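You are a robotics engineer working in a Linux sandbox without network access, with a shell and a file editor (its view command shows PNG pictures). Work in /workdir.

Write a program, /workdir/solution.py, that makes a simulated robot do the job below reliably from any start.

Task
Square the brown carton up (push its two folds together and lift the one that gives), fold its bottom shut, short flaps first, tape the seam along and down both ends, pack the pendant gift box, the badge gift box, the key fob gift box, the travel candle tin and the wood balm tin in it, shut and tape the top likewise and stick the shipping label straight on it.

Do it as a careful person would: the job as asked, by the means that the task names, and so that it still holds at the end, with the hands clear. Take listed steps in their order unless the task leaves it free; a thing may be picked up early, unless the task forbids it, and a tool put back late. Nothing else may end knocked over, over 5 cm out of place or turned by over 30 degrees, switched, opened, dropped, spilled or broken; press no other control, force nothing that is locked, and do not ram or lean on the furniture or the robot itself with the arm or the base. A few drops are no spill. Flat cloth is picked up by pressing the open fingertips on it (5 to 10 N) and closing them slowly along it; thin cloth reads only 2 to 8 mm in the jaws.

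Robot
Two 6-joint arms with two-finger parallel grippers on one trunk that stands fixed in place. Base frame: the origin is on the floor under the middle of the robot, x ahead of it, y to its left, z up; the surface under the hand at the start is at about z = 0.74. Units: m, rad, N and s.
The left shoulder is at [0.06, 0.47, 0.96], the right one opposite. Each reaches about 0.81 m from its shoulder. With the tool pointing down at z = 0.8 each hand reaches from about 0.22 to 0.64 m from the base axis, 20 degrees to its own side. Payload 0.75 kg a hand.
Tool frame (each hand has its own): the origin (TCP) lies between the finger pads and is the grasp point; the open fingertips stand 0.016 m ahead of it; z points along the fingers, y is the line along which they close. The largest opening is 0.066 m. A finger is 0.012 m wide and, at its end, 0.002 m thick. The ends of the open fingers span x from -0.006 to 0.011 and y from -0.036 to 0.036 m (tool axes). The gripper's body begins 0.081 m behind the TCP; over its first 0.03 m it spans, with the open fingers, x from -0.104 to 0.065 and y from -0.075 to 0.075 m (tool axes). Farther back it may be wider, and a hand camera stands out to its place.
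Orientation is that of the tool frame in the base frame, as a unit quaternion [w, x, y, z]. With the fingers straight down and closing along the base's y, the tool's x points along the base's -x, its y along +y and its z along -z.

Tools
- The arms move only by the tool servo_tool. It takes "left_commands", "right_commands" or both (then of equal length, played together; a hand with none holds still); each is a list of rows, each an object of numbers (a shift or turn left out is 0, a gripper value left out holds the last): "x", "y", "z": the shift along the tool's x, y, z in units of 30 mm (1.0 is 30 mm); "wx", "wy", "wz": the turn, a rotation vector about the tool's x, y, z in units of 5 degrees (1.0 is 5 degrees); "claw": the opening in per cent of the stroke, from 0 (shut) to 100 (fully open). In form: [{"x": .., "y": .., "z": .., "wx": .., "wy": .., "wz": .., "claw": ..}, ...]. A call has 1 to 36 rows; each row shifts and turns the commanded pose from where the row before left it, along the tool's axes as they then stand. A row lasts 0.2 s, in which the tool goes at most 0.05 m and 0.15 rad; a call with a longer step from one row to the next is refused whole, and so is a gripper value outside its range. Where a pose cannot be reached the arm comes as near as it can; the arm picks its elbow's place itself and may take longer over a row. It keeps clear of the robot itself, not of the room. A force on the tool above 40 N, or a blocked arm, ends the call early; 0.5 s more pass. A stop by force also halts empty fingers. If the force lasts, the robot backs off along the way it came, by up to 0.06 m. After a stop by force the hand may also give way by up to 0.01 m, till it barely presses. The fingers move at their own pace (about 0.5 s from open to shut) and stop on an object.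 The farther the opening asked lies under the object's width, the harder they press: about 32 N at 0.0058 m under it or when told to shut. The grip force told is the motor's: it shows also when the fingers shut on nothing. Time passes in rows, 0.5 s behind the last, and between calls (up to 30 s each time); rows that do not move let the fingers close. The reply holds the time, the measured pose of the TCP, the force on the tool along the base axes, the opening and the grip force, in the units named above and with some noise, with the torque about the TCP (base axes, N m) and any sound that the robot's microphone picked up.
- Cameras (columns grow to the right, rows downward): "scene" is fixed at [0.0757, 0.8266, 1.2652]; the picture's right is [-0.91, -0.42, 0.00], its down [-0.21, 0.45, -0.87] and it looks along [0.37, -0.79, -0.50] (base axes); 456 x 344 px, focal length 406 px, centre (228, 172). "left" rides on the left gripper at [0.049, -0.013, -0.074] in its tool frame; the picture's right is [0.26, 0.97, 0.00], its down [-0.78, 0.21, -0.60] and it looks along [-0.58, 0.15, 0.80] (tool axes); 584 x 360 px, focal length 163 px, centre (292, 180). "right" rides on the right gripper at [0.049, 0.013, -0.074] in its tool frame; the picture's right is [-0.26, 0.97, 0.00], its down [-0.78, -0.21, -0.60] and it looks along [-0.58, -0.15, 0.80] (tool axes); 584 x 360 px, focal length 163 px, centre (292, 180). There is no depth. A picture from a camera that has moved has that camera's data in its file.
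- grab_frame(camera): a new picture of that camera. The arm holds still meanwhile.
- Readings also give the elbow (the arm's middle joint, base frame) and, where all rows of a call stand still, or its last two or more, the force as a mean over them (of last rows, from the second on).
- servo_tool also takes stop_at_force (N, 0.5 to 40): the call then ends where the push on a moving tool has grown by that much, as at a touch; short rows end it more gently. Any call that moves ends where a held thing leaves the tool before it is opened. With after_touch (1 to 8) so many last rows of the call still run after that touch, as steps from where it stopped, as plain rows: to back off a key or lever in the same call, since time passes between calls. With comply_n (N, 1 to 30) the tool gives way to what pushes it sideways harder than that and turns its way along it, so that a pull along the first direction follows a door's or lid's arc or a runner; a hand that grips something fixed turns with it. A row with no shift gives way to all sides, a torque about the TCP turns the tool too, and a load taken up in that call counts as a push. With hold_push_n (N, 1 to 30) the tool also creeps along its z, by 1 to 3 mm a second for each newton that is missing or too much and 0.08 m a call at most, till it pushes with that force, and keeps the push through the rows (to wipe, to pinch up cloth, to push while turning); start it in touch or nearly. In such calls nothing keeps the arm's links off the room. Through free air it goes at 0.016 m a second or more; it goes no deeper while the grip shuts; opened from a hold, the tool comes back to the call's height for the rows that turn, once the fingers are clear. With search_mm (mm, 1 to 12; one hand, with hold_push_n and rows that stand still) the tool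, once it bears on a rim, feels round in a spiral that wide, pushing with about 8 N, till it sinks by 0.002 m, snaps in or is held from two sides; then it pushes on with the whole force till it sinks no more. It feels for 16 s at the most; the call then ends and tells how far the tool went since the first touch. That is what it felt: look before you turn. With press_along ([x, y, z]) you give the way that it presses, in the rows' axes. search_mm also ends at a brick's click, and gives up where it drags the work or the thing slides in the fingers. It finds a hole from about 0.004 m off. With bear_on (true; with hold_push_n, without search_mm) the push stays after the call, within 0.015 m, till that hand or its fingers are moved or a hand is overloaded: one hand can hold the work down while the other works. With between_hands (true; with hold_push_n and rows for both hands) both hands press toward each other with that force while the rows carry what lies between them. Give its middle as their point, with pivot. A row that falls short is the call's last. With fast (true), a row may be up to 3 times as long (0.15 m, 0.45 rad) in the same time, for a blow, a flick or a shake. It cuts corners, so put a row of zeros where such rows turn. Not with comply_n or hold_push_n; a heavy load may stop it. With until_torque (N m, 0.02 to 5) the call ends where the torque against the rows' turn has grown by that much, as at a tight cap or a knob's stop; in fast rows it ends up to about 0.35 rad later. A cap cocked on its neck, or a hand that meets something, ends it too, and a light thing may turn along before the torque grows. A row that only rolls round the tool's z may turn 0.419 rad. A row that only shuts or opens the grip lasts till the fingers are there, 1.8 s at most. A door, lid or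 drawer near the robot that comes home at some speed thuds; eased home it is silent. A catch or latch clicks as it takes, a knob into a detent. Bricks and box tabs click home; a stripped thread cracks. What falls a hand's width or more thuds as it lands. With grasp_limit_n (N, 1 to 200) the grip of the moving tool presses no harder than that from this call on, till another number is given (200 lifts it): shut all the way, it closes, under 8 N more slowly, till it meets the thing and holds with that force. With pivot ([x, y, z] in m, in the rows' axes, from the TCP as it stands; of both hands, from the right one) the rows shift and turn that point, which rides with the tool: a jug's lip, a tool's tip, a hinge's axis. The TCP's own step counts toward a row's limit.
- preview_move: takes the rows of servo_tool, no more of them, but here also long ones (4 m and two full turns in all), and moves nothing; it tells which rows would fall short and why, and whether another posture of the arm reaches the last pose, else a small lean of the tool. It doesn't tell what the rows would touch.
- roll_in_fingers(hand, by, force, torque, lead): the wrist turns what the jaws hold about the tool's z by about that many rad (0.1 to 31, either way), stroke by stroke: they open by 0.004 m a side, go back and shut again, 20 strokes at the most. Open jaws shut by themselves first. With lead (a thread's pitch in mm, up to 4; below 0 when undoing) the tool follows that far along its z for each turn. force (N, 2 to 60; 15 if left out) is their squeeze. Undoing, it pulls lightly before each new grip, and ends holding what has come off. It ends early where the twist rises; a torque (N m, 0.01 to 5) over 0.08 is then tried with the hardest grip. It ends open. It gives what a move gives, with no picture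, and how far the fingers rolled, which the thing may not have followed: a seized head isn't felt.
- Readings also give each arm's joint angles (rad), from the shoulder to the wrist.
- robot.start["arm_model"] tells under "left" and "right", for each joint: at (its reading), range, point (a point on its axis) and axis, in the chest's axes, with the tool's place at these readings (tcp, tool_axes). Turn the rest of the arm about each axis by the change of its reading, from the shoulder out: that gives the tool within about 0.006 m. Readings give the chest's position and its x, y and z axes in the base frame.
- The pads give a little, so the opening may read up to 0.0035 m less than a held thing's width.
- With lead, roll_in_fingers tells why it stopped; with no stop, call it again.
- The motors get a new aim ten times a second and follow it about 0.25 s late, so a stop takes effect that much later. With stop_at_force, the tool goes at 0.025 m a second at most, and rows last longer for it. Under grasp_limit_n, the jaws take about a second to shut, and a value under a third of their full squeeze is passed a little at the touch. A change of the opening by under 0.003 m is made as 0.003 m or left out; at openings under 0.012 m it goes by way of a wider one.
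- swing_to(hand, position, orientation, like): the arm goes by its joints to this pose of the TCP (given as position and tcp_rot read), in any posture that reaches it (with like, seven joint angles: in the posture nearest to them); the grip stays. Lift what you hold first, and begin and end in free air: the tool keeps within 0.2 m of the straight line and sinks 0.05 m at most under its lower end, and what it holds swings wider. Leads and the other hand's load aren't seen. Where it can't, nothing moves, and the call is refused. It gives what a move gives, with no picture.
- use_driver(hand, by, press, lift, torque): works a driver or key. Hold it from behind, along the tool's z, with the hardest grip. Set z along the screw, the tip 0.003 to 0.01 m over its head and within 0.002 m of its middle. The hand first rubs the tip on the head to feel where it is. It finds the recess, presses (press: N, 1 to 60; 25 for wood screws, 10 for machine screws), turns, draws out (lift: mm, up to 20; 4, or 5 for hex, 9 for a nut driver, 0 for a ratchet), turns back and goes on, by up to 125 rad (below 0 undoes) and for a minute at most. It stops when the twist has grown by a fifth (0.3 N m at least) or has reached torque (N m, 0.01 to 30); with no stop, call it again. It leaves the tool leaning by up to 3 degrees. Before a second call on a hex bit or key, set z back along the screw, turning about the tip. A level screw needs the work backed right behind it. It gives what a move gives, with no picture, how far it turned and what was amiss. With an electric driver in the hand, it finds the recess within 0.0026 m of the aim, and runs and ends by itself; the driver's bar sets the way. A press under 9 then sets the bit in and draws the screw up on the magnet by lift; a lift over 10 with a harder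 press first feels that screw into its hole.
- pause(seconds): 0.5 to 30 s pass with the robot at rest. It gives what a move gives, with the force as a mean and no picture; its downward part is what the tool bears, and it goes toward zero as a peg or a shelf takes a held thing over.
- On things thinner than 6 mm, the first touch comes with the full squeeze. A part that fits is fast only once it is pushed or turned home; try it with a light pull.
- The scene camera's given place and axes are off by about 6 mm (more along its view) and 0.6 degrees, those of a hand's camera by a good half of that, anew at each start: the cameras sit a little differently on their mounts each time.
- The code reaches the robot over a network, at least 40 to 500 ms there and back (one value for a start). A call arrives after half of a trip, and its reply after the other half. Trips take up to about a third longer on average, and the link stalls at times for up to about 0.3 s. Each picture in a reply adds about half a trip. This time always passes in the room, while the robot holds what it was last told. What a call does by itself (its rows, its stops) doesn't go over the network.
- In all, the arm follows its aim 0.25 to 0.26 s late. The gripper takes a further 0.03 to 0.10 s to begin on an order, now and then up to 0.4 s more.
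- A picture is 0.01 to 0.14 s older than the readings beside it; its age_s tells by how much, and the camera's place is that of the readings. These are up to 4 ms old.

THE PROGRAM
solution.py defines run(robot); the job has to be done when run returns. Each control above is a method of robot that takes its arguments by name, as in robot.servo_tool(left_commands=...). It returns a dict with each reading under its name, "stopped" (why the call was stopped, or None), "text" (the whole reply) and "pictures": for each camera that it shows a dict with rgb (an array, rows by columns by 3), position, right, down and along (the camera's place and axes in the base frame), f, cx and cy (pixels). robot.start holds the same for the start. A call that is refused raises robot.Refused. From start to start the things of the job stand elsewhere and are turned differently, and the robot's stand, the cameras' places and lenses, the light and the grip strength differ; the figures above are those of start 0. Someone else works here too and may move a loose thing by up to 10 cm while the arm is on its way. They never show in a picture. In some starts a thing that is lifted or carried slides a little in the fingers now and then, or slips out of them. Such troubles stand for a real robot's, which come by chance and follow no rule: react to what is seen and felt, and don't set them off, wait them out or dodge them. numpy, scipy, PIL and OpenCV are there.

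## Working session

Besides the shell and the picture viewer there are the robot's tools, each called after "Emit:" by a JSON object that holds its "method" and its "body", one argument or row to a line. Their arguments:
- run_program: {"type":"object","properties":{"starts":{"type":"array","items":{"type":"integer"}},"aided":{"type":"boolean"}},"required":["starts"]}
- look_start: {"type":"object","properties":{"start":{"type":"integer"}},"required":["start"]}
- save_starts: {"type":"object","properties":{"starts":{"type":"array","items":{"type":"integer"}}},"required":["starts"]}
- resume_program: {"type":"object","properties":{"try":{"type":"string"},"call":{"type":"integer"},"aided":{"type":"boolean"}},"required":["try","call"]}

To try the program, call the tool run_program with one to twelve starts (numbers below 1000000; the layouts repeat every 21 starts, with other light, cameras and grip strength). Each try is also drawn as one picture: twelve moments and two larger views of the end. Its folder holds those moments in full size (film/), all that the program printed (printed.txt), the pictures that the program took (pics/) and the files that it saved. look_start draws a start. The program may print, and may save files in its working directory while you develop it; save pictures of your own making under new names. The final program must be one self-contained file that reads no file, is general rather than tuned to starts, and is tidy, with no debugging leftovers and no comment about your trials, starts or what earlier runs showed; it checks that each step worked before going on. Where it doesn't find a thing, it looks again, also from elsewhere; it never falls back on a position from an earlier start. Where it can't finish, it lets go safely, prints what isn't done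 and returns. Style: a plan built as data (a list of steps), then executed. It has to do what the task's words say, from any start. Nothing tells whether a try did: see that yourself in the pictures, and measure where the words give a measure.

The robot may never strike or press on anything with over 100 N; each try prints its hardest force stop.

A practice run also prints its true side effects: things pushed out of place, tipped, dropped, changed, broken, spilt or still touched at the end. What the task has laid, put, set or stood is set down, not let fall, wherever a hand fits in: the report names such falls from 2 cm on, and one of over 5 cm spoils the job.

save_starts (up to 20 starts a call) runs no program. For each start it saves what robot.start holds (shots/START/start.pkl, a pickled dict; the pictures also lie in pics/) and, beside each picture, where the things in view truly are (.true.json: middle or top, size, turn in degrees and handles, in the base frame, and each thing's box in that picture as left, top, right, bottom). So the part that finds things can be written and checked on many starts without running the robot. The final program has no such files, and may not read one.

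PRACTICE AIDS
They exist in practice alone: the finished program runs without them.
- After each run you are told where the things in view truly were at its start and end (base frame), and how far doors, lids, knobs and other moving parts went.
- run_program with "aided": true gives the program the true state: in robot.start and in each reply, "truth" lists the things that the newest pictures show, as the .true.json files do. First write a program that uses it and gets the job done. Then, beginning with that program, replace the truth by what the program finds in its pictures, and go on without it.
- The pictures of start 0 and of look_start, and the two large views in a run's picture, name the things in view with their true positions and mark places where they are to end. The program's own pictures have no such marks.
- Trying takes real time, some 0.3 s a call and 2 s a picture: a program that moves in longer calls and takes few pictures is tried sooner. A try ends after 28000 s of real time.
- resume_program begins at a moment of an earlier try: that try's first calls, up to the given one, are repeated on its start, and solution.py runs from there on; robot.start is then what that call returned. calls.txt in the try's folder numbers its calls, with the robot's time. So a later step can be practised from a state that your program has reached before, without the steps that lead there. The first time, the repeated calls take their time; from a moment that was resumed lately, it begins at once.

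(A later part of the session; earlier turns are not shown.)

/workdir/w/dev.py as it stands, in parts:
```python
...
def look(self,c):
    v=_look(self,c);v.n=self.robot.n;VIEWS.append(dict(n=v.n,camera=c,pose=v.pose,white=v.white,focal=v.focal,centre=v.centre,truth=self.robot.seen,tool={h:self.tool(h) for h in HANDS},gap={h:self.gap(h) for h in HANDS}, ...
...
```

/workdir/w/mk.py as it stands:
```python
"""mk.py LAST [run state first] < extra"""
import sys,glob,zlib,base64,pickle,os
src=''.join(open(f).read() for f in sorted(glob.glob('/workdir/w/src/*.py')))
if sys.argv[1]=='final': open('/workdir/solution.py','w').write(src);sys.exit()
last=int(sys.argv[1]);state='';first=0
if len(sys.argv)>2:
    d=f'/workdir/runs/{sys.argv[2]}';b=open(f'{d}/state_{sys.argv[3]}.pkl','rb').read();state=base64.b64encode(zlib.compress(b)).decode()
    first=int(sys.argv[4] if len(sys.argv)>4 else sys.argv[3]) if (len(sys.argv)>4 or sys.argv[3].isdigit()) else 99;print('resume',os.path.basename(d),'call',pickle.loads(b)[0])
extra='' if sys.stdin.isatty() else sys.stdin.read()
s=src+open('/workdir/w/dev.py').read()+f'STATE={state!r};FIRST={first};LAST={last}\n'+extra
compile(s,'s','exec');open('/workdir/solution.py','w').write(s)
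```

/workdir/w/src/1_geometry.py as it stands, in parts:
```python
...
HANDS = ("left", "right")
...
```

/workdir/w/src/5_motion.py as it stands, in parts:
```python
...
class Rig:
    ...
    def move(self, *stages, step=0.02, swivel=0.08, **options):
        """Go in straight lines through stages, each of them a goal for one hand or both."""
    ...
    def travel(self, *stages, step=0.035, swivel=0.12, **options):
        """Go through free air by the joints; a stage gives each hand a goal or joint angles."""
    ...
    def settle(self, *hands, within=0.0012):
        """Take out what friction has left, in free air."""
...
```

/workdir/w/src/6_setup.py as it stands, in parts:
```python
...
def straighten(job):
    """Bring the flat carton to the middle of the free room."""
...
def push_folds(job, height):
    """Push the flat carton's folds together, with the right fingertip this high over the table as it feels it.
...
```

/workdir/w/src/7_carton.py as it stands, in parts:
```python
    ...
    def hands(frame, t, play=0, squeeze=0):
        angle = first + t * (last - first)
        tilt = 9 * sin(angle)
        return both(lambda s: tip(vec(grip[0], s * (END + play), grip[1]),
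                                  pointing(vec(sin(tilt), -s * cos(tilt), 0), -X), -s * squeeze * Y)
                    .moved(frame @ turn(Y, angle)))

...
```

Emit:
{"method": "run_program", "body": {
  "starts": [1,3,11,12,23,30],
  "aided": true
}}

```text
start 1: the program ran to its end; ended at 477 s after 300 calls; force stops 0; side effects: none; picture: runs/098_start1/film.png
truly, at the start (base frame, m): brown carton middle [0.396, 0.104, 0.742], turned -77.0 degrees; pendant gift box middle [0.313, 0.293, 0.753], turned -87.0 degrees; brown carton inside top [0.353, 0.094, 0.818], turned -77.0 degrees; badge gift box middle [0.294, 0.399, 0.756], turned -114.0 degrees; key fob gift box middle [0.428, 0.289, 0.751], turned -84.0 degrees; travel candle tin middle [0.387, 0.386, 0.759], turned -90.0 degrees; wood balm tin middle [0.414, -0.441, 0.752], turned -93.0 degrees; shipping label middle [0.516, 0.389, 0.815], turned -98.0 degrees; label feeder middle [0.542, 0.386, 0.777], turned -98.0 degrees; brown carton back bottom flap middle [0.345, -0.062, 0.751], turned to 0.0 degrees (shut 90.0, open 0.0); brown carton front bottom flap middle [0.31, 0.084, 0.742], turned to 0.0 degrees (shut 90.0, open 0.0); brown carton left bottom flap middle [0.306, 0.119, 0.748], turned to 0.0 degrees (shut 90.0, open 0.0); brown carton back wall middle [0.431, -0.041, 0.751], turned to 178.0 degrees (shut 90.0, open 0.0); brown carton left wall middle [0.388, 0.139, 0.748], turned to 2.0 degrees (shut 90.0, open 0.0); brown carton left top flap middle [0.471, 0.158, 0.748], turned to 0.0 degrees (shut 90.0, open 0.0); brown carton back top flap middle [0.518, -0.021, 0.751], turned to 0.0 degrees (shut 90.0, open 0.0)
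truly, at the end (base frame, m): brown carton middle [0.365, -0.131, 0.866], turned -44.0 degrees; pendant gift box middle [0.313, 0.293, 0.753], turned -87.0 degrees; brown carton inside top [0.419, -0.076, 0.911], turned -44.0 degrees; badge gift box middle [0.294, 0.399, 0.756], turned -114.0 degrees; key fob gift box middle [0.428, 0.29, 0.751], turned -84.0 degrees; travel candle tin middle [0.387, 0.386, 0.759], turned -90.0 degrees; wood balm tin middle [0.414, -0.441, 0.752], turned -93.0 degrees; shipping label middle [0.516, 0.389, 0.815], turned -98.0 degrees; brown carton front bottom flap middle [0.365, -0.131, 0.955], turned to 0.2 degrees (shut 90.0, open 0.0); brown carton right bottom flap middle [0.473, -0.128, 0.909], turned to 96.0 degrees (shut 90.0, open 0.0); brown carton left bottom flap middle [0.366, -0.026, 0.908], turned to 98.0 degrees (shut 90.0, open 0.0); brown carton left wall middle [0.339, 0.001, 0.866], turned to 89.1 degrees (shut 90.0, open 0.0); brown carton back bottom flap middle [0.474, -0.023, 0.955], turned to 0.2 degrees (shut 90.0, open 0.0); brown carton right wall middle [0.5, -0.155, 0.866], turned to 89.1 degrees (shut 90.0, open 0.0); brown carton back wall middle [0.474, -0.023, 0.866], turned to 90.9 degrees (shut 90.0, open 0.0); brown carton front top flap middle [0.366, -0.131, 0.778], turned to 1.4 degrees (shut 90.0, open 0.0)
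truly, parts that move: brown carton back bottom flap turns from 90 (shut) to 0 (open) degrees: 0 at the start, 0 to 0.2 on the way, 0.2 at the end; brown carton front bottom flap turns from 90 (shut) to 0 (open) degrees: 0 at the start, 0 to 0.2 on the way, 0.2 at the end; brown carton left bottom flap turns from 90 (shut) to 0 (open) degrees: 0 at the start, 0 to 172 on the way, 98 at the end; brown carton back wall turns from 90 (shut) to 0 (open) degrees: 178 at the start, 45 to 178 on the way, 90.9 at the end; brown carton left wall turns from 90 (shut) to 0 (open) degrees: 2 at the start, 2 to 135 on the way, 89.1 at the end; brown carton left top flap turns from 90 (shut) to 0 (open) degrees: 0 at the start, 0 to 0.1 on the way, -0 at the end; brown carton back top flap turns from 90 (shut) to 0 (open) degrees: 0 at the start, 0 to 0.2 on the way, 0.2 at the end; brown carton front top flap turns from 90 (shut) to 0 (open) degrees: 0 at the start, 0 to 1.4 on the way, 1.4 at the end
 [0] m1.00 m1.00 m1.00 h6.0 h8.8 span 19 m1.00 h5.5 h11.8 h7.8 h11.1 h7.4 h9.9 span 20 m0.99 m1.00 h12.0 h7.6 h12.9 h10.0 span 19 m1.00 h10.7 span 19Could not square the carton up: the walls do not open.
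   FAILED at call 184 ['square_up:1043', 'open_walls:1037']
 >> 185  front [0.411, 0.079, 0.742] yaw 2.0 tilt 0 est [415.7  92.8 742. ] -0.3 2 w 2.0
 m0.98 m1.00 h7.9 span 18 m0.97 h9.4 span -5 m0.95 span 6 m0.93 [1] >> 267  front [0.412, -0.011, 0.742] yaw 0.0 tilt 0 est [414.6 -10.8 742. ] 0.1 79 w 78.6
 z2,9 m0.99 [2] >> 282  c 378,1,866 y-2 e 4,0,-0 -0.6 w 92.2
 m0.97 [3] >> 300  c 419,-77,866 y45 e 2,-2,-0 0.1 w 89.1 rb 96

start 3: the program ran to its end; ended at 593 s after 375 calls; force stops 0; side effects: none; picture: runs/098_start3/film.png
truly, at the start (base frame, m): brown carton middle [0.391, 0.121, 0.742], turned -74.0 degrees; pendant gift box middle [0.346, 0.309, 0.753], turned -72.0 degrees; brown carton inside top [0.349, 0.109, 0.818], turned -74.0 degrees; badge gift box middle [0.292, 0.403, 0.756], turned -103.0 degrees; key fob gift box middle [0.441, 0.336, 0.751], turned -98.0 degrees; travel candle tin middle [0.418, 0.423, 0.759], turned -100.0 degrees; wood balm tin middle [0.551, -0.4, 0.752], turned -93.0 degrees; shipping label middle [0.555, 0.34, 0.815], turned -60.0 degrees; brown carton back bottom flap middle [0.348, -0.047, 0.751], turned to 0.0 degrees (shut 90.0, open 0.0); brown carton front bottom flap middle [0.306, 0.097, 0.742], turned to 0.0 degrees (shut 90.0, open 0.0); brown carton left bottom flap middle [0.3, 0.131, 0.748], turned to 0.0 degrees (shut 90.0, open 0.0); brown carton back wall middle [0.433, -0.023, 0.751], turned to 178.0 degrees (shut 90.0, open 0.0); label feeder middle [0.577, 0.353, 0.777], turned -60.0 degrees; brown carton left wall middle [0.382, 0.155, 0.748], turned to 2.0 degrees (shut 90.0, open 0.0); brown carton left top flap middle [0.463, 0.179, 0.748], turned to 0.0 degrees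 (shut 90.0, open 0.0); brown carton front top flap middle [0.477, 0.146, 0.742], turned to 0.0 degrees (shut 90.0, open 0.0)
truly, at the end (base frame, m): pendant gift box middle [0.346, 0.309, 0.753], turned -72.0 degrees; brown carton inside top [0.362, 0.081, 0.818], turned -88.0 degrees; badge gift box middle [0.292, 0.403, 0.756], turned -103.0 degrees; key fob gift box middle [0.441, 0.336, 0.751], turned -98.0 degrees; travel candle tin middle [0.418, 0.423, 0.759], turned -100.0 degrees; wood balm tin middle [0.551, -0.4, 0.752], turned -93.0 degrees; shipping label middle [0.555, 0.34, 0.815], turned -60.0 degrees; red tape gun middle [0.449, -0.283, 0.769], turned 5.0 degrees; label feeder middle [0.577, 0.353, 0.777], turned -60.0 degrees; brown carton left bottom flap middle [0.32, 0.114, 0.748], turned to 0.1 degrees (shut 90.0, open 0.0); brown carton left wall middle [0.405, 0.118, 0.748], turned to 2.0 degrees (shut 90.0, open 0.0); brown carton right bottom flap middle [0.329, -0.106, 0.744], turned to 0.0 degrees (shut 90.0, open 0.0); brown carton right wall middle [0.414, -0.102, 0.744], turned to 2.0 degrees (shut 90.0, open 0.0); brown carton left top flap middle [0.49, 0.121, 0.748], turned to 0.1 degrees (shut 90.0, open 0.0); brown carton back bottom flap middle [0.323, -0.071, 0.751], turned to 0.2 degrees (shut 90.0, open 0.0); brown carton front bottom flap middle [0.317, 0.079, 0.742], turned to 0.2 degrees (shut 90.0, open 0.0)
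truly, parts that move: brown carton back bottom flap turns from 90 (shut) to 0 (open) degrees: 0 at the start, 0 to 0.2 on the way, 0.2 at the end; brown carton front bottom flap turns from 90 (shut) to 0 (open) degrees: 0 at the start, 0 to 0.2 on the way, 0.2 at the end; brown carton left bottom flap turns from 90 (shut) to 0 (open) degrees: 0 at the start, 0 to 0.1 on the way, 0.1 at the end; brown carton back wall turns from 90 (shut) to 0 (open) degrees: 178 at the start, 167.2 to 178 on the way, 178 at the end; brown carton left wall turns from 90 (shut) to 0 (open) degrees: 2 at the start, 2 to 12.8 on the way, 2 at the end; brown carton left top flap turns from 90 (shut) to 0 (open) degrees: 0 at the start, 0 to 0.1 on the way, 0.1 at the end; brown carton front top flap turns from 90 (shut) to 0 (open) degrees: 0 at the start, 0 to 0.3 on the way, 0.3 at the end; brown carton back top flap turns from 90 (shut) to 0 (open) degrees: 0 at the start, 0 to 0.2 on the way, 0.2 at the end
 [0] m1.06 m1.01 h8.1 span 18 m1.01 h8.8 span 18 m1.01 h9.7 span 19 m1.01 h11.3 span 17Could not square the carton up: the walls do not open.
   FAILED at call 122 ['square_up:1043', 'open_walls:1037']
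 >> 123  front [0.403, 0.088, 0.742] yaw 3.0 tilt 0 est [405.5 103.4 742. ] 1.6 2 w 2.0
 m1.00 m1.00 h7.7 span 19 m1.00 h8.9 span 18 m1.01 h9.4 span 18 m1.01 h9.7 h12.7 h9.5 h12.3 h11.1 span -22Could not square the carton up: the walls do not open.
   FAILED at call 248 ['square_up:1043', 'open_walls:1037']
 >> 249   w 2.0
 m0.94 m1.00 h7.8 span 18 m1.00 h9.2 span 19 m0.99 m1.00 h10.2 span 17 m1.00 h9.2 h11.4 span 19Could not square the carton up: the walls do not open.
   FAILED at call 359 ['square_up:1043', 'open_walls:1037']
 >> 360   w 2.0
GAVE UP

start 11: the program ran to its end; ended at 567 s after 432 calls; force stops 0; side effects: none; picture: runs/098_start11/film.png
truly, at the start (base frame, m): brown carton middle [0.425, 0.105, 0.742], turned -90.0 degrees; pendant gift box middle [0.31, 0.295, 0.753], turned -86.0 degrees; brown carton inside top [0.38, 0.105, 0.818], turned -90.0 degrees; badge gift box middle [0.315, 0.39, 0.756], turned -96.0 degrees; key fob gift box middle [0.395, 0.3, 0.751], turned -93.0 degrees; travel candle tin middle [0.405, 0.4, 0.759], turned -90.0 degrees; wood balm tin middle [0.435, -0.39, 0.752], turned -90.0 degrees; shipping label middle [0.54, 0.34, 0.815], turned -90.0 degrees; brown carton back bottom flap middle [0.336, -0.045, 0.751], turned to 0.0 degrees (shut 90.0, open 0.0); brown carton back wall middle [0.425, -0.045, 0.751], turned to 178.0 degrees (shut 90.0, open 0.0); brown carton front bottom flap middle [0.336, 0.105, 0.742], turned to 0.0 degrees (shut 90.0, open 0.0); brown carton back top flap middle [0.514, -0.045, 0.751], turned to 0.0 degrees (shut 90.0, open 0.0); brown carton left bottom flap middle [0.34, 0.14, 0.748], turned to 0.0 degrees (shut 90.0, open 0.0); label feeder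 middle [0.566, 0.34, 0.777], turned -90.0 degrees; brown carton left wall middle [0.425, 0.14, 0.748], turned to 2.0 degrees (shut 90.0, open 0.0); brown carton front top flap middle [0.514, 0.105, 0.742], turned to 0.0 degrees (shut 90.0, open 0.0)
truly, at the end (base frame, m): brown carton middle [0.409, 0.057, 0.742], turned -85.0 degrees; pendant gift box middle [0.31, 0.295, 0.753], turned -86.0 degrees; brown carton inside top [0.364, 0.053, 0.818], turned -85.0 degrees; badge gift box middle [0.315, 0.39, 0.756], turned -96.0 degrees; key fob gift box middle [0.395, 0.3, 0.751], turned -93.0 degrees; travel candle tin middle [0.405, 0.4, 0.759], turned -90.0 degrees; wood balm tin middle [0.435, -0.39, 0.752], turned -90.0 degrees; shipping label middle [0.54, 0.34, 0.815], turned -90.0 degrees; red tape gun middle [0.449, -0.283, 0.769], turned 5.0 degrees; label feeder middle [0.566, 0.34, 0.777], turned -90.0 degrees; brown carton right bottom flap middle [0.339, -0.135, 0.744], turned to 0.1 degrees (shut 90.0, open 0.0); brown carton right wall middle [0.424, -0.128, 0.744], turned to 2.0 degrees (shut 90.0, open 0.0); brown carton back bottom flap middle [0.332, -0.1, 0.751], turned to 0.1 degrees (shut 90.0, open 0.0); brown carton left bottom flap middle [0.321, 0.085, 0.748], turned to 0.1 degrees (shut 90.0, open 0.0); brown carton left wall middle [0.406, 0.092, 0.748], turned to 2.0 degrees (shut 90.0, open 0.0); brown carton back wall middle [0.421, -0.093, 0.751], turned to 178.0 degrees (shut 90.0, open 0.0)
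truly, parts that move: brown carton back bottom flap turns from 90 (shut) to 0 (open) degrees: 0 at the start, 0 to 0.1 on the way, 0.1 at the end; brown carton back wall turns from 90 (shut) to 0 (open) degrees: 178 at the start, 167 to 178 on the way, 178 at the end; brown carton front bottom flap turns from 90 (shut) to 0 (open) degrees: 0 at the start, 0 to 0.2 on the way, 0.2 at the end; brown carton back top flap turns from 90 (shut) to 0 (open) degrees: 0 at the start, 0 to 0.2 on the way, 0.2 at the end; brown carton left bottom flap turns from 90 (shut) to 0 (open) degrees: 0 at the start, 0 to 0.1 on the way, 0.1 at the end; brown carton left wall turns from 90 (shut) to 0 (open) degrees: 2 at the start, 2 to 13 on the way, 2 at the end; brown carton front top flap turns from 90 (shut) to 0 (open) degrees: 0 at the start, 0 to 0.2 on the way, 0.2 at the end; brown carton left top flap turns from 90 (shut) to 0 (open) degrees: 0 at the start, 0 to 0.1 on the way, 0.1 at the end
 [0] m1.00 m1.00 h7.1 h8.5 span 18 m1.00 h9.6 span 18 m0.99 h9.4 span 19 m0.99 h10.4 span -20Could not square the carton up: the walls do not open.
   FAILED at call 132 ['square_up:1043', 'open_walls:1037']
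 >> 133  front [0.397, 0.067, 0.742] yaw 6.0 tilt 0 est [406.1 105.1 742. ] 1.3 2 w 2.0
 m0.97 m1.00 h6.5 h8.7 span 18 m0.98 h7.6 h10.9 h9.3 span 19 m1.00 h10.9 h11.0 h8.5 h11.0 h9.7 span 19 m1.00 h9.4 h10.9 span 19Could not square the carton up: the walls do not open.
   FAILED at call 274 ['square_up:1043', 'open_walls:1037']
 >> 275  front [0.411, 0.09, 0.742] yaw 4.0 tilt 0 est [408.2 102.  742. ] 2.7 2 w 2.0
 m1.00 m1.00 h5.8 h10.0 h8.6 span 18 m1.00 h7.8 h10.8 h8.3 span 19 m0.99 h8.1 h12.2 h11.4 h8.5 h10.0 span 18 m1.00 h11.6 span -21Could not square the carton up: the walls do not open.
   FAILED at call 416 ['square_up:1043', 'open_walls:1037']
 >> 417  front [0.409, 0.057, 0.742] yaw 5.0 tilt 0 est [409.8  98.2 742. ] 1.5 2 w 2.0
GAVE UP

start 12: the program ran to its end; ended at 562 s after 402 calls; force stops 0; side effects: none; picture: runs/098_start12/film.png
truly, at the start (base frame, m): brown carton middle [0.425, 0.105, 0.742], turned -90.0 degrees; pendant gift box middle [0.31, 0.295, 0.753], turned -86.0 degrees; brown carton inside top [0.38, 0.105, 0.818], turned -90.0 degrees; badge gift box middle [0.315, 0.39, 0.756], turned -96.0 degrees; key fob gift box middle [0.395, 0.3, 0.751], turned -93.0 degrees; travel candle tin middle [0.405, 0.4, 0.759], turned -90.0 degrees; wood balm tin middle [0.435, -0.39, 0.752], turned -90.0 degrees; shipping label middle [0.54, 0.34, 0.815], turned -90.0 degrees; brown carton back bottom flap middle [0.336, -0.045, 0.751], turned to 0.0 degrees (shut 90.0, open 0.0); brown carton back wall middle [0.425, -0.045, 0.751], turned to 178.0 degrees (shut 90.0, open 0.0); brown carton front bottom flap middle [0.336, 0.105, 0.742], turned to 0.0 degrees (shut 90.0, open 0.0); brown carton back top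 flap middle [0.514, -0.045, 0.751], turned to 0.0 degrees (shut 90.0, open 0.0); brown carton left bottom flap middle [0.34, 0.14, 0.748], turned to 0.0 degrees (shut 90.0, open 0.0); label feeder middle [0.566, 0.34, 0.777], turned -90.0 degrees; brown carton left wall middle [0.425, 0.14, 0.748], turned to 2.0 degrees (shut 90.0, open 0.0); brown carton front top flap middle [0.514, 0.105, 0.742], turned to 0.0 degrees (shut 90.0, open 0.0)
truly, at the end (base frame, m): brown carton middle [0.415, 0.093, 0.742], turned -88.0 degrees; pendant gift box middle [0.31, 0.295, 0.753], turned -86.0 degrees; brown carton inside top [0.371, 0.091, 0.818], turned -88.0 degrees; badge gift box middle [0.315, 0.39, 0.756], turned -96.0 degrees; key fob gift box middle [0.395, 0.299, 0.751], turned -92.0 degrees; travel candle tin middle [0.405, 0.4, 0.759], turned -90.0 degrees; wood balm tin middle [0.435, -0.39, 0.752], turned -90.0 degrees; shipping label middle [0.54, 0.34, 0.815], turned -90.0 degrees; red tape gun middle [0.449, -0.283, 0.769], turned 5.0 degrees; label feeder middle [0.566, 0.34, 0.777], turned -90.0 degrees; brown carton left bottom flap middle [0.329, 0.124, 0.748], turned to 0.1 degrees (shut 90.0, open 0.0); brown carton left wall middle [0.414, 0.128, 0.748], turned to 2.0 degrees (shut 90.0, open 0.0); brown carton right bottom flap middle [0.338, -0.096, 0.744], turned to 0.0 degrees (shut 90.0, open 0.0); brown carton right wall middle [0.423, -0.092, 0.744], turned to 2.0 degrees (shut 90.0, open 0.0); brown carton left top flap middle [0.499, 0.132, 0.748], turned to 0.1 degrees (shut 90.0, open 0.0); brown carton front bottom flap middle [0.327, 0.089, 0.742], turned to 0.2 degrees (shut 90.0, open 0.0)
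truly, parts that move: brown carton back bottom flap turns from 90 (shut) to 0 (open) degrees: 0 at the start, 0 to 0.3 on the way, 0.3 at the end; brown carton back wall turns from 90 (shut) to 0 (open) degrees: 178 at the start, 166.4 to 178 on the way, 178 at the end; brown carton front bottom flap turns from 90 (shut) to 0 (open) degrees: 0 at the start, 0 to 0.2 on the way, 0.2 at the end; brown carton back top flap turns from 90 (shut) to 0 (open) degrees: 0 at the start, 0 to 0.3 on the way, 0.3 at the end; brown carton left bottom flap turns from 90 (shut) to 0 (open) degrees: 0 at the start, 0 to 0.1 on the way, 0.1 at the end; brown carton left wall turns from 90 (shut) to 0 (open) degrees: 2 at the start, 2 to 13.6 on the way, 2 at the end; brown carton front top flap turns from 90 (shut) to 0 (open) degrees: 0 at the start, 0 to 0.3 on the way, 0.2 at the end; brown carton left top flap turns from 90 (shut) to 0 (open) degrees: 0 at the start, 0 to 0.1 on the way, 0.1 at the end
 [0] m1.03 m1.01 h7.2 span 18 m1.01 h10.2 h6.9 h8.7 span 17 m1.02 m1.00 h8.2 h11.8 h11.7 h9.5 span 18 m1.02 h11.4 span 19Could not square the carton up: the walls do not open.
   FAILED at call 164 ['square_up:1043', 'open_walls:1037']
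 >> 165  front [0.415, 0.094, 0.742] yaw 0.0 tilt 0 est [418.1  99.1 742. ] -1.7 2 w 2.0
 m1.02 h8.0 span 17 m1.02 h8.7 span 19 m1.02 h9.5 span 18 m1.02 h9.6 h10.6 span 18Could not square the carton up: the walls do not open.
   FAILED at call 262 ['square_up:1043', 'open_walls:1037']
 >> 263  front [0.416, 0.101, 0.742] yaw 1.0 tilt 0 est [414.5  95.  742. ] 0.7 2 w 2.0
 m1.03 h8.2 span 17 m1.01 h9.5 span 18 m1.02 m1.02 h9.1 h12.1 h9.9 span 18 m1.01 h12.2 h9.8 h11.1 span 19Could not square the carton up: the walls do not open.
   FAILED at call 386 ['square_up:1043', 'open_walls:1037']
 >> 387  front [0.415, 0.093, 0.742] yaw 2.0 tilt 0 est [413.7 100.9 742. ] 0.4 2 w 2.0
GAVE UP

start 23: the program ran to its end; ended at 251 s after 130 calls; force stops 0; side effects: none; picture: runs/098_start23/film.png
truly, at the start (base frame, m): pendant gift box middle [0.355, 0.309, 0.753], turned -100.0 degrees; brown carton inside top [0.44, 0.122, 0.818], turned -115.0 degrees; badge gift box middle [0.441, 0.414, 0.756], turned -115.0 degrees; key fob gift box middle [0.484, 0.3, 0.751], turned -106.0 degrees; travel candle tin middle [0.577, 0.385, 0.759], turned -77.0 degrees; wood balm tin middle [0.595, -0.412, 0.752], turned -123.0 degrees; shipping label middle [0.675, 0.254, 0.815], turned -87.0 degrees; brown carton back bottom flap middle [0.336, 0.005, 0.751], turned to 0.0 degrees (shut 90.0, open 0.0); brown carton back wall middle [0.416, -0.033, 0.751], turned to 178.0 degrees (shut 90.0, open 0.0); brown carton back top flap middle [0.496, -0.071, 0.751], turned to 0.0 degrees (shut 90.0, open 0.0); brown carton front bottom flap middle [0.4, 0.141, 0.742], turned to 0.0 degrees (shut 90.0, open 0.0); brown carton left bottom flap middle [0.419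, 0.171, 0.748], turned to 0.0 degrees (shut 90.0, open 0.0); brown carton left wall middle [0.496, 0.135, 0.748], turned to 2.0 degrees (shut 90.0, open 0.0); brown carton front top flap middle [0.561, 0.065, 0.742], turned to 0.0 degrees (shut 90.0, open 0.0); red tape gun middle [0.499, -0.283, 0.769], turned 5.0 degrees; brown carton left top flap middle [0.572, 0.098, 0.748], turned to 0.0 degrees (shut 90.0, open 0.0)
truly, at the end (base frame, m): brown carton middle [0.368, -0.135, 0.866], turned -44.0 degrees; pendant gift box middle [0.355, 0.309, 0.753], turned -100.0 degrees; brown carton inside top [0.421, -0.08, 0.911], turned -44.0 degrees; badge gift box middle [0.441, 0.414, 0.756], turned -115.0 degrees; key fob gift box middle [0.484, 0.3, 0.751], turned -106.0 degrees; travel candle tin middle [0.577, 0.385, 0.759], turned -77.0 degrees; wood balm tin middle [0.595, -0.412, 0.752], turned -123.0 degrees; shipping label middle [0.675, 0.254, 0.815], turned -87.0 degrees; brown carton front bottom flap middle [0.368, -0.135, 0.955], turned to 0.0 degrees (shut 90.0, open 0.0); brown carton right bottom flap middle [0.476, -0.131, 0.909], turned to 96.1 degrees (shut 90.0, open 0.0); brown carton left bottom flap middle [0.369, -0.03, 0.908], turned to 97.9 degrees (shut 90.0, open 0.0); brown carton back bottom flap middle [0.477, -0.026, 0.955], turned to 0.0 degrees (shut 90.0, open 0.0); brown carton left wall middle [0.342, -0.003, 0.866], turned to 88.7 degrees (shut 90.0, open 0.0); brown carton right wall middle [0.503, -0.158, 0.866], turned to 88.7 degrees (shut 90.0, open 0.0); brown carton back wall middle [0.477, -0.026, 0.866], turned to 91.3 degrees (shut 90.0, open 0.0); brown carton front top flap middle [0.369, -0.135, 0.778], turned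 to 1.0 degrees (shut 90.0, open 0.0)
truly, parts that move: brown carton back bottom flap turns from 90 (shut) to 0 (open) degrees: 0 at the start, 0 to 0 on the way, 0 at the end; brown carton back wall turns from 90 (shut) to 0 (open) degrees: 178 at the start, 45 to 178 on the way, 91.3 at the end; brown carton back top flap turns from 90 (shut) to 0 (open) degrees: 0 at the start, 0 to 0 on the way, 0 at the end; brown carton front bottom flap turns from 90 (shut) to 0 (open) degrees: 0 at the start, 0 to 0 on the way, 0 at the end; brown carton left bottom flap turns from 90 (shut) to 0 (open) degrees: 0 at the start, 0 to 172 on the way, 97.9 at the end; brown carton left wall turns from 90 (shut) to 0 (open) degrees: 2 at the start, 2 to 135 on the way, 88.7 at the end; brown carton front top flap turns from 90 (shut) to 0 (open) degrees: 0 at the start, 0 to 1 on the way, 1 at the end; brown carton left top flap turns from 90 (shut) to 0 (open) degrees: 0 at the start, 0 to 0 on the way, 0 at the end
 [0] m0.95 m0.97 h7.4 span 18 m0.97 h9.1 span 2 m1.02 [1] >> 97  front [0.413, 0.011, 0.742] yaw 1.0 tilt 0 est [412.8  14.  742. ] 0.3 79 w 79.2
 z1,10 m1.07 [2] >> 112  c 380,-3,866 y-4 e 2,3,-0 -0.4 w 91.2
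 m1.00 [3] >> 130  c 422,-80,866 y46 e 3,2,-0 0.7 w 88.7 rb 96

start 30: the program ran to its end; ended at 418 s after 273 calls; force stops 0; side effects: none; picture: runs/098_start30/film.png
truly, at the start (base frame, m): brown carton middle [0.425, 0.105, 0.742], turned -90.0 degrees; pendant gift box middle [0.31, 0.295, 0.753], turned -86.0 degrees; brown carton inside top [0.38, 0.105, 0.818], turned -90.0 degrees; badge gift box middle [0.315, 0.39, 0.756], turned -96.0 degrees; key fob gift box middle [0.395, 0.3, 0.751], turned -93.0 degrees; travel candle tin middle [0.405, 0.4, 0.759], turned -90.0 degrees; wood balm tin middle [0.435, -0.39, 0.752], turned -90.0 degrees; shipping label middle [0.54, 0.34, 0.815], turned -90.0 degrees; brown carton back bottom flap middle [0.336, -0.045, 0.751], turned to 0.0 degrees (shut 90.0, open 0.0); brown carton front bottom flap middle [0.336, 0.105, 0.742], turned to 0.0 degrees (shut 90.0, open 0.0); brown carton left bottom flap middle [0.34, 0.14, 0.748], turned to 0.0 degrees (shut 90.0, open 0.0); brown carton back wall middle [0.425, -0.045, 0.751], turned to 178.0 degrees (shut 90.0, open 0.0); brown carton left wall middle [0.425, 0.14, 0.748], turned to 2.0 degrees (shut 90.0, open 0.0); brown carton back top flap middle [0.514, -0.045, 0.751], turned to 0.0 degrees (shut 90.0, open 0.0); label feeder middle [0.566, 0.34, 0.777], turned -90.0 degrees; brown carton front top flap middle [0.514, 0.105, 0.742], turned to 0.0 degrees (shut 90.0, open 0.0)
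truly, at the end (base frame, m): brown carton middle [0.366, -0.129, 0.866], turned -44.0 degrees; pendant gift box middle [0.31, 0.295, 0.753], turned -86.0 degrees; brown carton inside top [0.42, -0.073, 0.911], turned -44.0 degrees; badge gift box middle [0.315, 0.39, 0.756], turned -96.0 degrees; key fob gift box middle [0.395, 0.3, 0.751], turned -93.0 degrees; travel candle tin middle [0.405, 0.4, 0.759], turned -90.0 degrees; wood balm tin middle [0.435, -0.39, 0.752], turned -90.0 degrees; shipping label middle [0.54, 0.34, 0.815], turned -90.0 degrees; brown carton front bottom flap middle [0.366, -0.129, 0.955], turned to 0.1 degrees (shut 90.0, open 0.0); brown carton right bottom flap middle [0.475, -0.125, 0.909], turned to 97.1 degrees (shut 90.0, open 0.0); brown carton left bottom flap middle [0.367, -0.024, 0.909], turned to 96.6 degrees (shut 90.0, open 0.0); brown carton left wall middle [0.341, 0.003, 0.866], turned to 88.6 degrees (shut 90.0, open 0.0); brown carton back bottom flap middle [0.476, -0.02, 0.955], turned to 0.0 degrees (shut 90.0, open 0.0); brown carton right wall middle [0.501, -0.152, 0.866], turned to 88.6 degrees (shut 90.0, open 0.0); brown carton back wall middle [0.476, -0.02, 0.866], turned to 91.4 degrees (shut 90.0, open 0.0); brown carton front top flap middle [0.367, -0.128, 0.778], turned to 1.0 degrees (shut 90.0, open 0.0)
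truly, parts that move: brown carton back bottom flap turns from 90 (shut) to 0 (open) degrees: 0 at the start, 0 to 0 on the way, 0 at the end; brown carton front bottom flap turns from 90 (shut) to 0 (open) degrees: 0 at the start, 0 to 0.1 on the way, 0.1 at the end; brown carton left bottom flap turns from 90 (shut) to 0 (open) degrees: 0 at the start, 0 to 172 on the way, 96.6 at the end; brown carton back wall turns from 90 (shut) to 0 (open) degrees: 178 at the start, 45 to 178 on the way, 91.4 at the end; brown carton left wall turns from 90 (shut) to 0 (open) degrees: 2 at the start, 2 to 135 on the way, 88.6 at the end; brown carton back top flap turns from 90 (shut) to 0 (open) degrees: 0 at the start, 0 to 0 on the way, 0 at the end; brown carton front top flap turns from 90 (shut) to 0 (open) degrees: 0 at the start, 0 to 1 on the way, 1 at the end; brown carton left top flap turns from 90 (shut) to 0 (open) degrees: 0 at the start, 0 to 0 on the way, 0 at the end
 [0] m1.01 m1.00 h8.8 h5.9 h9.5 h8.6 span 17 m1.00 h7.9 h8.4 span 18 m1.01 h7.8 h11.7 h7.0 h11.9 h10.2 span 19 m1.00 m1.00 h11.5 span -26Could not square the carton up: the walls do not open.
   FAILED at call 169 ['square_up:1043', 'open_walls:1037']
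 >> 170  front [0.402, 0.068, 0.742] yaw 3.0 tilt 0 est [411.1  99.5 742. ] -0.0 2 w 2.0
 m0.98 m1.01 h8.1 span 17 m1.00 h9.0 span 3 m0.94 [1] >> 240  front [0.411, -0.003, 0.742] yaw -1.0 tilt 0 est [413.7  -3.8 742. ] -1.0 78 w 78.2
 z0,10 m0.88 [2] >> 255  c 380,1,866 y-1 e 3,-1,-0 0.1 w 91.5
 m0.93 [3] >> 273  c 421,-75,866 y45 e 2,-3,-0 0.2 w 88.6
```

```bash
cd /workdir; ls runs/090_start1 | head -30; ls w; for d in runs/09[0-7]_*; do echo $d $(head -c 330 $d/printed.txt | tr '\n' ' ' | cut -c1-210); done
```

```text
calls.txt
film
film.png
log.pkl
pics
printed.txt
solution.py
state_1.pkl
state_10.pkl
state_11.pkl
state_12.pkl
state_13.pkl
state_14.pkl
state_15.pkl
state_16.pkl
state_17.pkl
state_18.pkl
state_19.pkl
state_2.pkl
state_20.pkl
state_3.pkl
state_4.pkl
state_5.pkl
state_6.pkl
state_7.pkl
state_8.pkl
state_9.pkl
views.pkl
a.png
b.png
base.py
bot.py
c.png
c1.py
c2.py
c3.py
c4.py
c5.py
c6.py
c7.py
c8.py
c9.py
camfit.pkl
dabs.py
dev.py
dry.py
g.py
gunseq.py
lg.py
lib.py
mc.py
mk.py
mk.sh
mont.py
r.py
rect.py
rep.py
s1.py
s2.py
s3.py
seq.py
sq.py
src
stiff.py
t1.py
t2.py
t3.py
t4.py
td.py
truth.py
v.py
vis.py
runs/090_start1 [0] # 63 STOP row 20 (right hand): the arm was blocked; the commanded pose is now the me # 66 STOP row 5 (left hand): the arm was blocked; the commanded pose is now the meas # 69 STOP row 5 (left ha
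runs/090_start10 [0] # 59 STOP row 10 (right hand): the arm was blocked; the commanded pose is now the me m0.53Could not square the carton up: the carton does not look as it should. FAILED at call 71 ['square_up:1018',
runs/090_start11 [0] # 59 STOP row 11 (right hand): the arm was blocked; the commanded pose is now the me m0.57Could not square the carton up: the carton does not look as it should. FAILED at call 71 ['square_up:1018',
runs/090_start2 [0] m0.82 [1] >> 71 front [0.414, -0.015, 0.742] yaw -1.0 tilt 0 est [415.3 -10.8 742. ] -0.9 77 w 77.9 m0.95 [2] # 93 STOP row 1 (left hand): the held thing left the tool; the commanded pose is now m0.9
runs/090_start3 [0] m0.98 [1] >> 71 front [0.418, -0.014, 0.742] yaw 1.0 tilt 0 est [419. -13.4 742. ] -0.3 78 w 78.5 m0.94 [2] m0.92 [3] >> 103 c 418,-78,866 y45 e -0,-0,-0 0.2 w 89.1 rb 96 m0.86 [4]44/f3 24/f4 -1/f3 14
runs/090_start6 [0] m0.97 [1] >> 63 front [0.416, -0.012, 0.742] yaw 0.0 tilt 0 est [415.2 -12.4 742. ] -0.2 77 w 77.9 m0.93 [2] m0.95 [3] >> 95 c 420,-76,866 y45 e -1,-0,-0 0.6 w 88.7 lb 96 m0.92 [4]42/f3 34/f1 -0/f3 8/f
runs/090_start8 [0] m0.91 [1] >> 63 front [0.412, -0.014, 0.742] yaw -1.0 tilt 0 est [412.5 -12. 742. ] -0.0 77 w 77.6 m0.91 [2] # 85 STOP row 1 (right hand): the held thing left the tool; the commanded pose is no m0.8
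runs/090_start9 [0] m0.94 [1] >> 65 front [0.411, -0.017, 0.742] yaw 0.0 tilt 0 est [416. -18.2 742. ] -0.6 79 w 78.5 m0.94 [2] # 87 STOP row 1 (left hand): the held thing left the tool; the commanded pose is now m0.94
runs/091_start10 trial 0 32 20 8 57 touch w [2.0] c 410,97,742 tilt 0 missL -1,3,-1 R 1,-1,-1 tipR 413,-163,743 F -7,6,10 -6,-4,2 59 (2, 6) w [2.0] c 410,100,742 tilt 0 missL -0,1,-1 R -2,3,-1 tipR 409,-159,744 F -6,10,12 2,-4,
runs/092_start10 trial 0.002 32 20 8 58 touch w [2.0] c 409,97,742 tilt 0 missL -1,4,-1 R 0,-1,-1 tipR 411,-163,746 F -7,7,11 -5,-4,2 60 (2, 6) w [2.0] c 410,102,742 tilt 0 missL -0,4,-2 R -2,5,1 tipR 409,-157,748 F -6,11,14 -0
runs/093_start10 trial dz 0 32 20 8 claw 6: g3.4 zL -0.1 zR 6.0 9:2.0 13:2.0 17:2.1 21:5.5 miss 2,5,3 trial dz 0 32 20 8 claw 10: g5.3 zL 0.9 zR 8.0 9:2.0 13:5.4 miss -2,8,4 trial dz 0 50 20 8 claw 0: # MOVED key fob g 99 3
runs/094_start11 132 0 303,9,866 -93.0 90 {'rw': 85, 'lw': 85, 'bw': 95} miss -0,0,-0 -1,1,0 134 15 307,11,866 -81.0 90 {'rbf': 6, 'lbf': 6, 'rw': 73, 'lw': 73, 'bw': 107} miss 4,4,-0 1,-3,-1 136 30 306,14,866 -63.0 90 {'rbf':
runs/095_start11 131 0 303,6,866 -93.0 90 {'rw': 87, 'lw': 87, 'bw': 93} miss 0,1,0 -1,0,-0 133 55 312,9,866 -90.0 90 {'rbf': 45, 'lbf': 44, 'rw': 84, 'lw': 84, 'bbf': -2, 'fbf': -2, 'bw': 96} miss 9,8,2 8,-7,3 135 55 311,9,866
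runs/096_start1 [0]span 14span -7 # 75 STOP row 20 (left hand): the arm was blocked (hand on something outside); the c # 78 STOP row 5 (left hand): the arm was blocked (hand on something outside); the co # 81 STOP
runs/096_start10 [0]span 20span -20span 6 m0.81 [1] >> 101 front [0.409, -0.02, 0.742] yaw 1.0 tilt 0 est [411.8 -17.9 742. ] 0.4 79 w 79.3 z3,1 m0.97 [2] >> 115 c 384,-0,866 y1 e 3,1,-0 0.1 w 88.5 # 126 STOP row 1 (rig
runs/096_start11 [0]span 19span 18span 17Could not square the carton up: the walls do not open. FAILED at call 84 ['square_up:1026', 'open_walls:1021'] >> 85 front [0.41, 0.105, 0.742] yaw 0.0 tilt 0 est [408.2 103.8 742.
runs/096_start12 [0]span -27span -27span 19Could not square the carton up: the walls do not open. FAILED at call 101 ['square_up:1026', 'open_walls:1021'] >> 102 front [0.409, 0.099, 0.742] yaw 1.0 tilt 0 est [409.1 92.2
runs/096_start2 [0]span 5 m0.83 [1] >> 69 front [0.409, -0.003, 0.742] yaw 0.0 tilt 0 est [409.5 0.1 742. ] 0.4 79 w 78.6 z1,8 m0.94 [2] >> 84 c 380,-2,866 y-3 e 1,2,-0 0.1 w 89.4 m0.94 [3] >> 102 c 422,-80,866 y46 e 2
runs/096_start3 [0]span 18span 18span 19Could not square the carton up: the walls do not open. FAILED at call 85 ['square_up:1026', 'open_walls:1021'] >> 86 w 2.0 span 19span 19span 2 m0.91 [1] >> 148 front [0.404, -0.
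runs/097_start1 [0] h3.0 c0 z0 -0.2 zl -0.7 at 4.2 6.5 OPEN17 h5.0 c0 z0 -0.5 zl 0.8 at 6.8 8.2 OPEN13 h6.5 c0 z0 -0.3 zl 1.9 at 8.8 10.3 OPEN17 h8.0 c0 z0 -0.4 zl 2.7 at 9.9 11.8 slip9 h9.5 c0 z0 -0.5 zl -1.3 at 9.3 13.7 sli
runs/097_start11 [0] h3.0 c0 z0 -0.5 zl -2.9 at 2.6 5.5 OPEN17 h5.0 c0 z0 -0.3 zl -2.9 at 4.8 8.0 OPEN13 h6.5 c0 z0 -0.7 zl -2.7 at 8.5 11.9 slip9 h8.0 c0 z0 -0.2 zl -1.9 at 8.5 9.7 OPEN17 h9.5 c0 z0 -0.9 zl -3.0 at 12.0 14.8
runs/097_start12 [0] h3.0 c0 z0 -1.3 zl -0.4 at 2.2 4.2 h5.0 c0 z0 -1.5 zl -0.2 at 5.2 6.3 OPEN13 h6.5 c0 z0 -1.8 zl -0.1 at 8.1 10.5 slip9 h8.0 c0 z0 -1.4 zl 0.1 at 8.3 9.4 OPEN17 h9.5 c0 z0 -1.2 zl 0.0 at 10.6 12.5 slip9
runs/097_start3 [0] h3.0 c0 z0 0.4 zl -1.8 at 5.0 7.4 OPEN13 h5.0 c0 z0 -0.1 zl -1.3 at 5.8 8.2 OPEN13 h6.5 c0 z0 0.0 zl -1.8 at 7.3 9.0 OPEN13 h8.0 c0 z0 0.1 zl -1.9 at 7.4 9.4 OPEN17 h9.5 c0 z0 -0.0 zl -1.7 at 9.9 12.6 slip
```

```bash
cd /workdir; awk '/^PAD = /,/turning and folding/' runs/090_start1/solution.py | cut -c1-170; cut -c1-200 runs/091_start10/printed.txt | head -24; cut -c1-200 runs/093_start10/printed.txt | head
```

```text
PAD = vec(TIP[0], -FINGER, TIP[2])
# The walls' angle, the squeeze, the left and the right tool's tilt, how far the carton has been
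# taken to the right, how far it is tipped up on the left, and how hard the left hand presses down.
SQUARING = [(2, 6, 32, 20, 0, 0, 8), (4, 10, 32, 20, 0, 0, 8), (7, 18, 32, 20, 0, 0, 8), (12, 14, 32, 20, 0, 0, 8),
            (20, 10, 32, 20, 0, 0, 8), (30, 6, 32, 20, 0, 0, 8), (40, 4, 32, 20, 0, 0, 6), (50, 3, 32, 22, 0, 0, 3),
            (56, 3, 32, 24, 0, 0, 0), (60, 3, 32, 25, 0, 2, 0), (64, 3, 32, 26, 0.05, 2, 0), (68, 3, 36, 28, 0.11, 2, 0),
            (80, 3, 44, 35, 0.11, 4, 0), (92, 3, 50, 42, 0.11, 10, 0), (105, 3, 56, 48, 0.11, 16, 0),
            (120, 3, 62, 54, 0.11, 21, 0), (137, 4, 68, 58, 0.11, 25, 0)]
EASING = [(120, 3, 62, 54, 0.11, 21, 0), (105, 2, 56, 48, 0.11, 14, 0), (95, 1, 48, 42, 0.11, 6, 0),
          (88, 0, 44, 38, 0.11, 1, 0)]


def square_up(job):
    """The left fingertips stop the left fold; a right finger pushes the right fold and lifts it.

    The walls are pushed well past square, since they spring back, and are let return gently.
    """
    straighten(job)
    rig, start = job.rig, job.carton
    fold = start.pose @ shift(-LENGTH / 2, -WIDTH / 2 - 0.003, 0) @ inv(LYING)

    def hands(angle, squeeze, left_tilt, right_tilt, drift, tipped, press, play=0, lift=0):
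        T = shift(0, -drift, lift) @ turn(X, tipped)
        left = apply(T, vec(0, LENGTH + 0.001 + play, 0))
        right = apply(T, vec(0, -WIDTH * cos(angle) - play, WIDTH * sin(angle) - 0.001))
        inward = unit(left - right)
        return {"left": tip(left, leaning(1, left_tilt), -squeeze * inward - Z * press).moved(fold),
                "right": tip(right, leaning(-1, right_tilt), squeeze * inward, PAD).moved(fold)}

    rig.travel(hands(2, 0, 32, 20, 0, 0, 0, 0.012, 0.1), claw={"left": 0, "right": 100})
    rig.move(hands(2, 0, 32, 20, 0, 0, 0, 0.012, 0.012))
    rig.settle(*HANDS)
    rig.move(hands(2, 0, 32, 20, 0, 0, 0, 0.006), hands(2, 0, 32, 20, 0, 0, 4), step=0.004)
    for part in (SQUARING[:12], SQUARING[12:], EASING[:2], EASING[2:]):
        rig.move(*[hands(*stage) for stage in part], step=0.007, swivel=0.05)
    rig.nudge(right=vec(0, -0.006, 0.015), step=0.003)
    rig.nudge(left=vec(0, 0.015, 0), right=vec(0, -0.02, 0.02), step=0.008)
    rig.nudge(left=vec(0, 0.03, 0.13), right=vec(0, -0.02, 0.05))
    pose = shift(along(fold, -0.11 * Y)) @ start.pose
    watch(job, place(pose)[1])
    track(job, guesses=[Carton(pose, angle) for angle in (86, 70, 50)], squared=8)
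    if job.carton.squared < 65:
        raise Trouble("the walls have sprung back")


# ---------------------------------------------------------------- turning and folding
trial 0 32 20 8
57 touch w [2.0] c 410,97,742 tilt 0 missL -1,3,-1 R 1,-1,-1 tipR 413,-163,743 F -7,6,10 -6,-4,2
59 (2, 6) w [2.0] c 410,100,742 tilt 0 missL -0,1,-1 R -2,3,-1 tipR 409,-159,744 F -6,10,12 2,-4,-4
61 (4, 10) w [2.0] c 410,100,743 tilt 1 missL -0,1,-1 R -1,3,-1 tipR 410,-159,748 F -2,12,3 2,-8,-6
63 (7, 18) w [2.0] c 411,100,745 tilt 2 missL -0,2,-1 R -1,2,-2 tipR 410,-159,755 F -0,19,-2 -0,-17,-6
65 (12, 14) w [2.0] c 411,100,749 tilt 4 missL 0,2,-2 R 2,1,-1 tipR 413,-158,769 F 6,13,1 -1,-14,-4
67 (12, 22) w [2.0] c 412,100,750 tilt 4 missL 0,2,-1 R 2,1,0 tipR 413,-158,770 F 1,21,-3 -0,-20,-4
    # 68 STOP row 1 (left hand): the arm was blocked; the commanded pose is now the meas
72 (12, 28) w [2.0] c 369,47,746 tilt 2 missL -33,-52,6 R -36,61,13 tipR 375,-97,783 F -1,0,-4 2,1,-4
74 end w [2.0] c 411,113,742 tilt 0 missL 1,1,0 R 1,-1,-1 tipR 412,-175,843 F 1,-1,-4 0,1,-4
trial dz 0 32 20 8 claw 6: g3.4 zL -0.1 zR 6.0 9:2.0 13:2.0 17:2.1 21:5.5 miss 2,5,3
trial dz 0 32 20 8 claw 10: g5.3 zL 0.9 zR 8.0 9:2.0 13:5.4 miss -2,8,4
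trial dz 0 50 20 8 claw 0:     # MOVED key fob g 99 396,299,751 -93.0 -> 100 401,291,751 -94.0
g0.0 zL 12.1 zR 8.2 9:2.0 miss -10,19,5
    # MOVED key fob g 103 402,287,751 -93.0 -> 104 396,290,751 -95.0
trial dz 0.001 32 20 8 claw 0: g0.0 zL -0.9 zR 6.1 9:2.0 13:2.0 17:2.0 21:2.0 miss -1,4,1
trial dz 0.002 32 20 8 claw 0: g0.0 zL -1.5 zR 8.0 9:2.0 13:5.1 miss 1,4,2
trial dz 0.003 32 20 8 claw 0: g0.0 zL -1.7 zR 8.6 9:2.0 13:4.1 miss -2,4,0
trial dz 0.0045 32 20 8 claw 0: g0.0 zL -1.0 zR 10.5 9:2.0 13:2.0 17:4.0 miss -1,4,1
trial dz 0.001 32 20 8 claw 6: g3.0 zL -0.6 zR 6.3 9:2.0 13:4.6 miss -4,5,2
```

```bash
cd /workdir; cat > /tmp/e4.py <<'EOF'
def wall(job):
    r=job.rig;r.look('scene');T=r.robot.T
    f=lambda:[t['now'] if 'back' not in k else 180-t['now'] for k,t in T.items() if 'wall' in k and t['n']==r.robot.n]
    w=f()
    if not w: r.look('left');w=f()
    return w[0]
def trial(job,h,seq):
    rig=job.rig;straighten(job);hands=partial(at_folds,job.carton)
    rig.travel(hands(2,play=0.012,lift=0.1),claw={"left":0,"right":100})
    rig.move(hands(2,play=0.012,lift=0.012));rig.settle(*HANDS)
    print('\nT',end='');push_folds(job,h);print(' w',wall(job),end=' ')
    for a,s in seq:
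        rig.move(hands(a,s,8),step=.007);print('%d/%d:%.0f(%.0f,%.0f)'%(a,s,wall(job),rig.reading['left_wrist_force'][1],rig.reading['right_wrist_force'][1]),end=' ')
    rig.move(*[hands(angle, 3, 4) for angle in (30, 20, 10, 2) if angle<a], hands(2, play=0.012), hands(2, play=0.012, lift=0.1), step=0.008)
def extra(job):
    trial(job,.008,[(8,17),(11,17),(11,15),(11,13),(11,11),(11,9),(11,17)])
    trial(job,.008,[(8,17),(11,17),(15,17),(20,17),(20,14),(20,11),(20,8),(20,6)])
    trial(job,.007,[(8,17),(11,17),(15,17),(20,17),(25,15),(30,13),(40,10),(40,7),(40,4)])
EOF
python3 w/mk.py 0 < /tmp/e4.py
```

```text
(no output)
```

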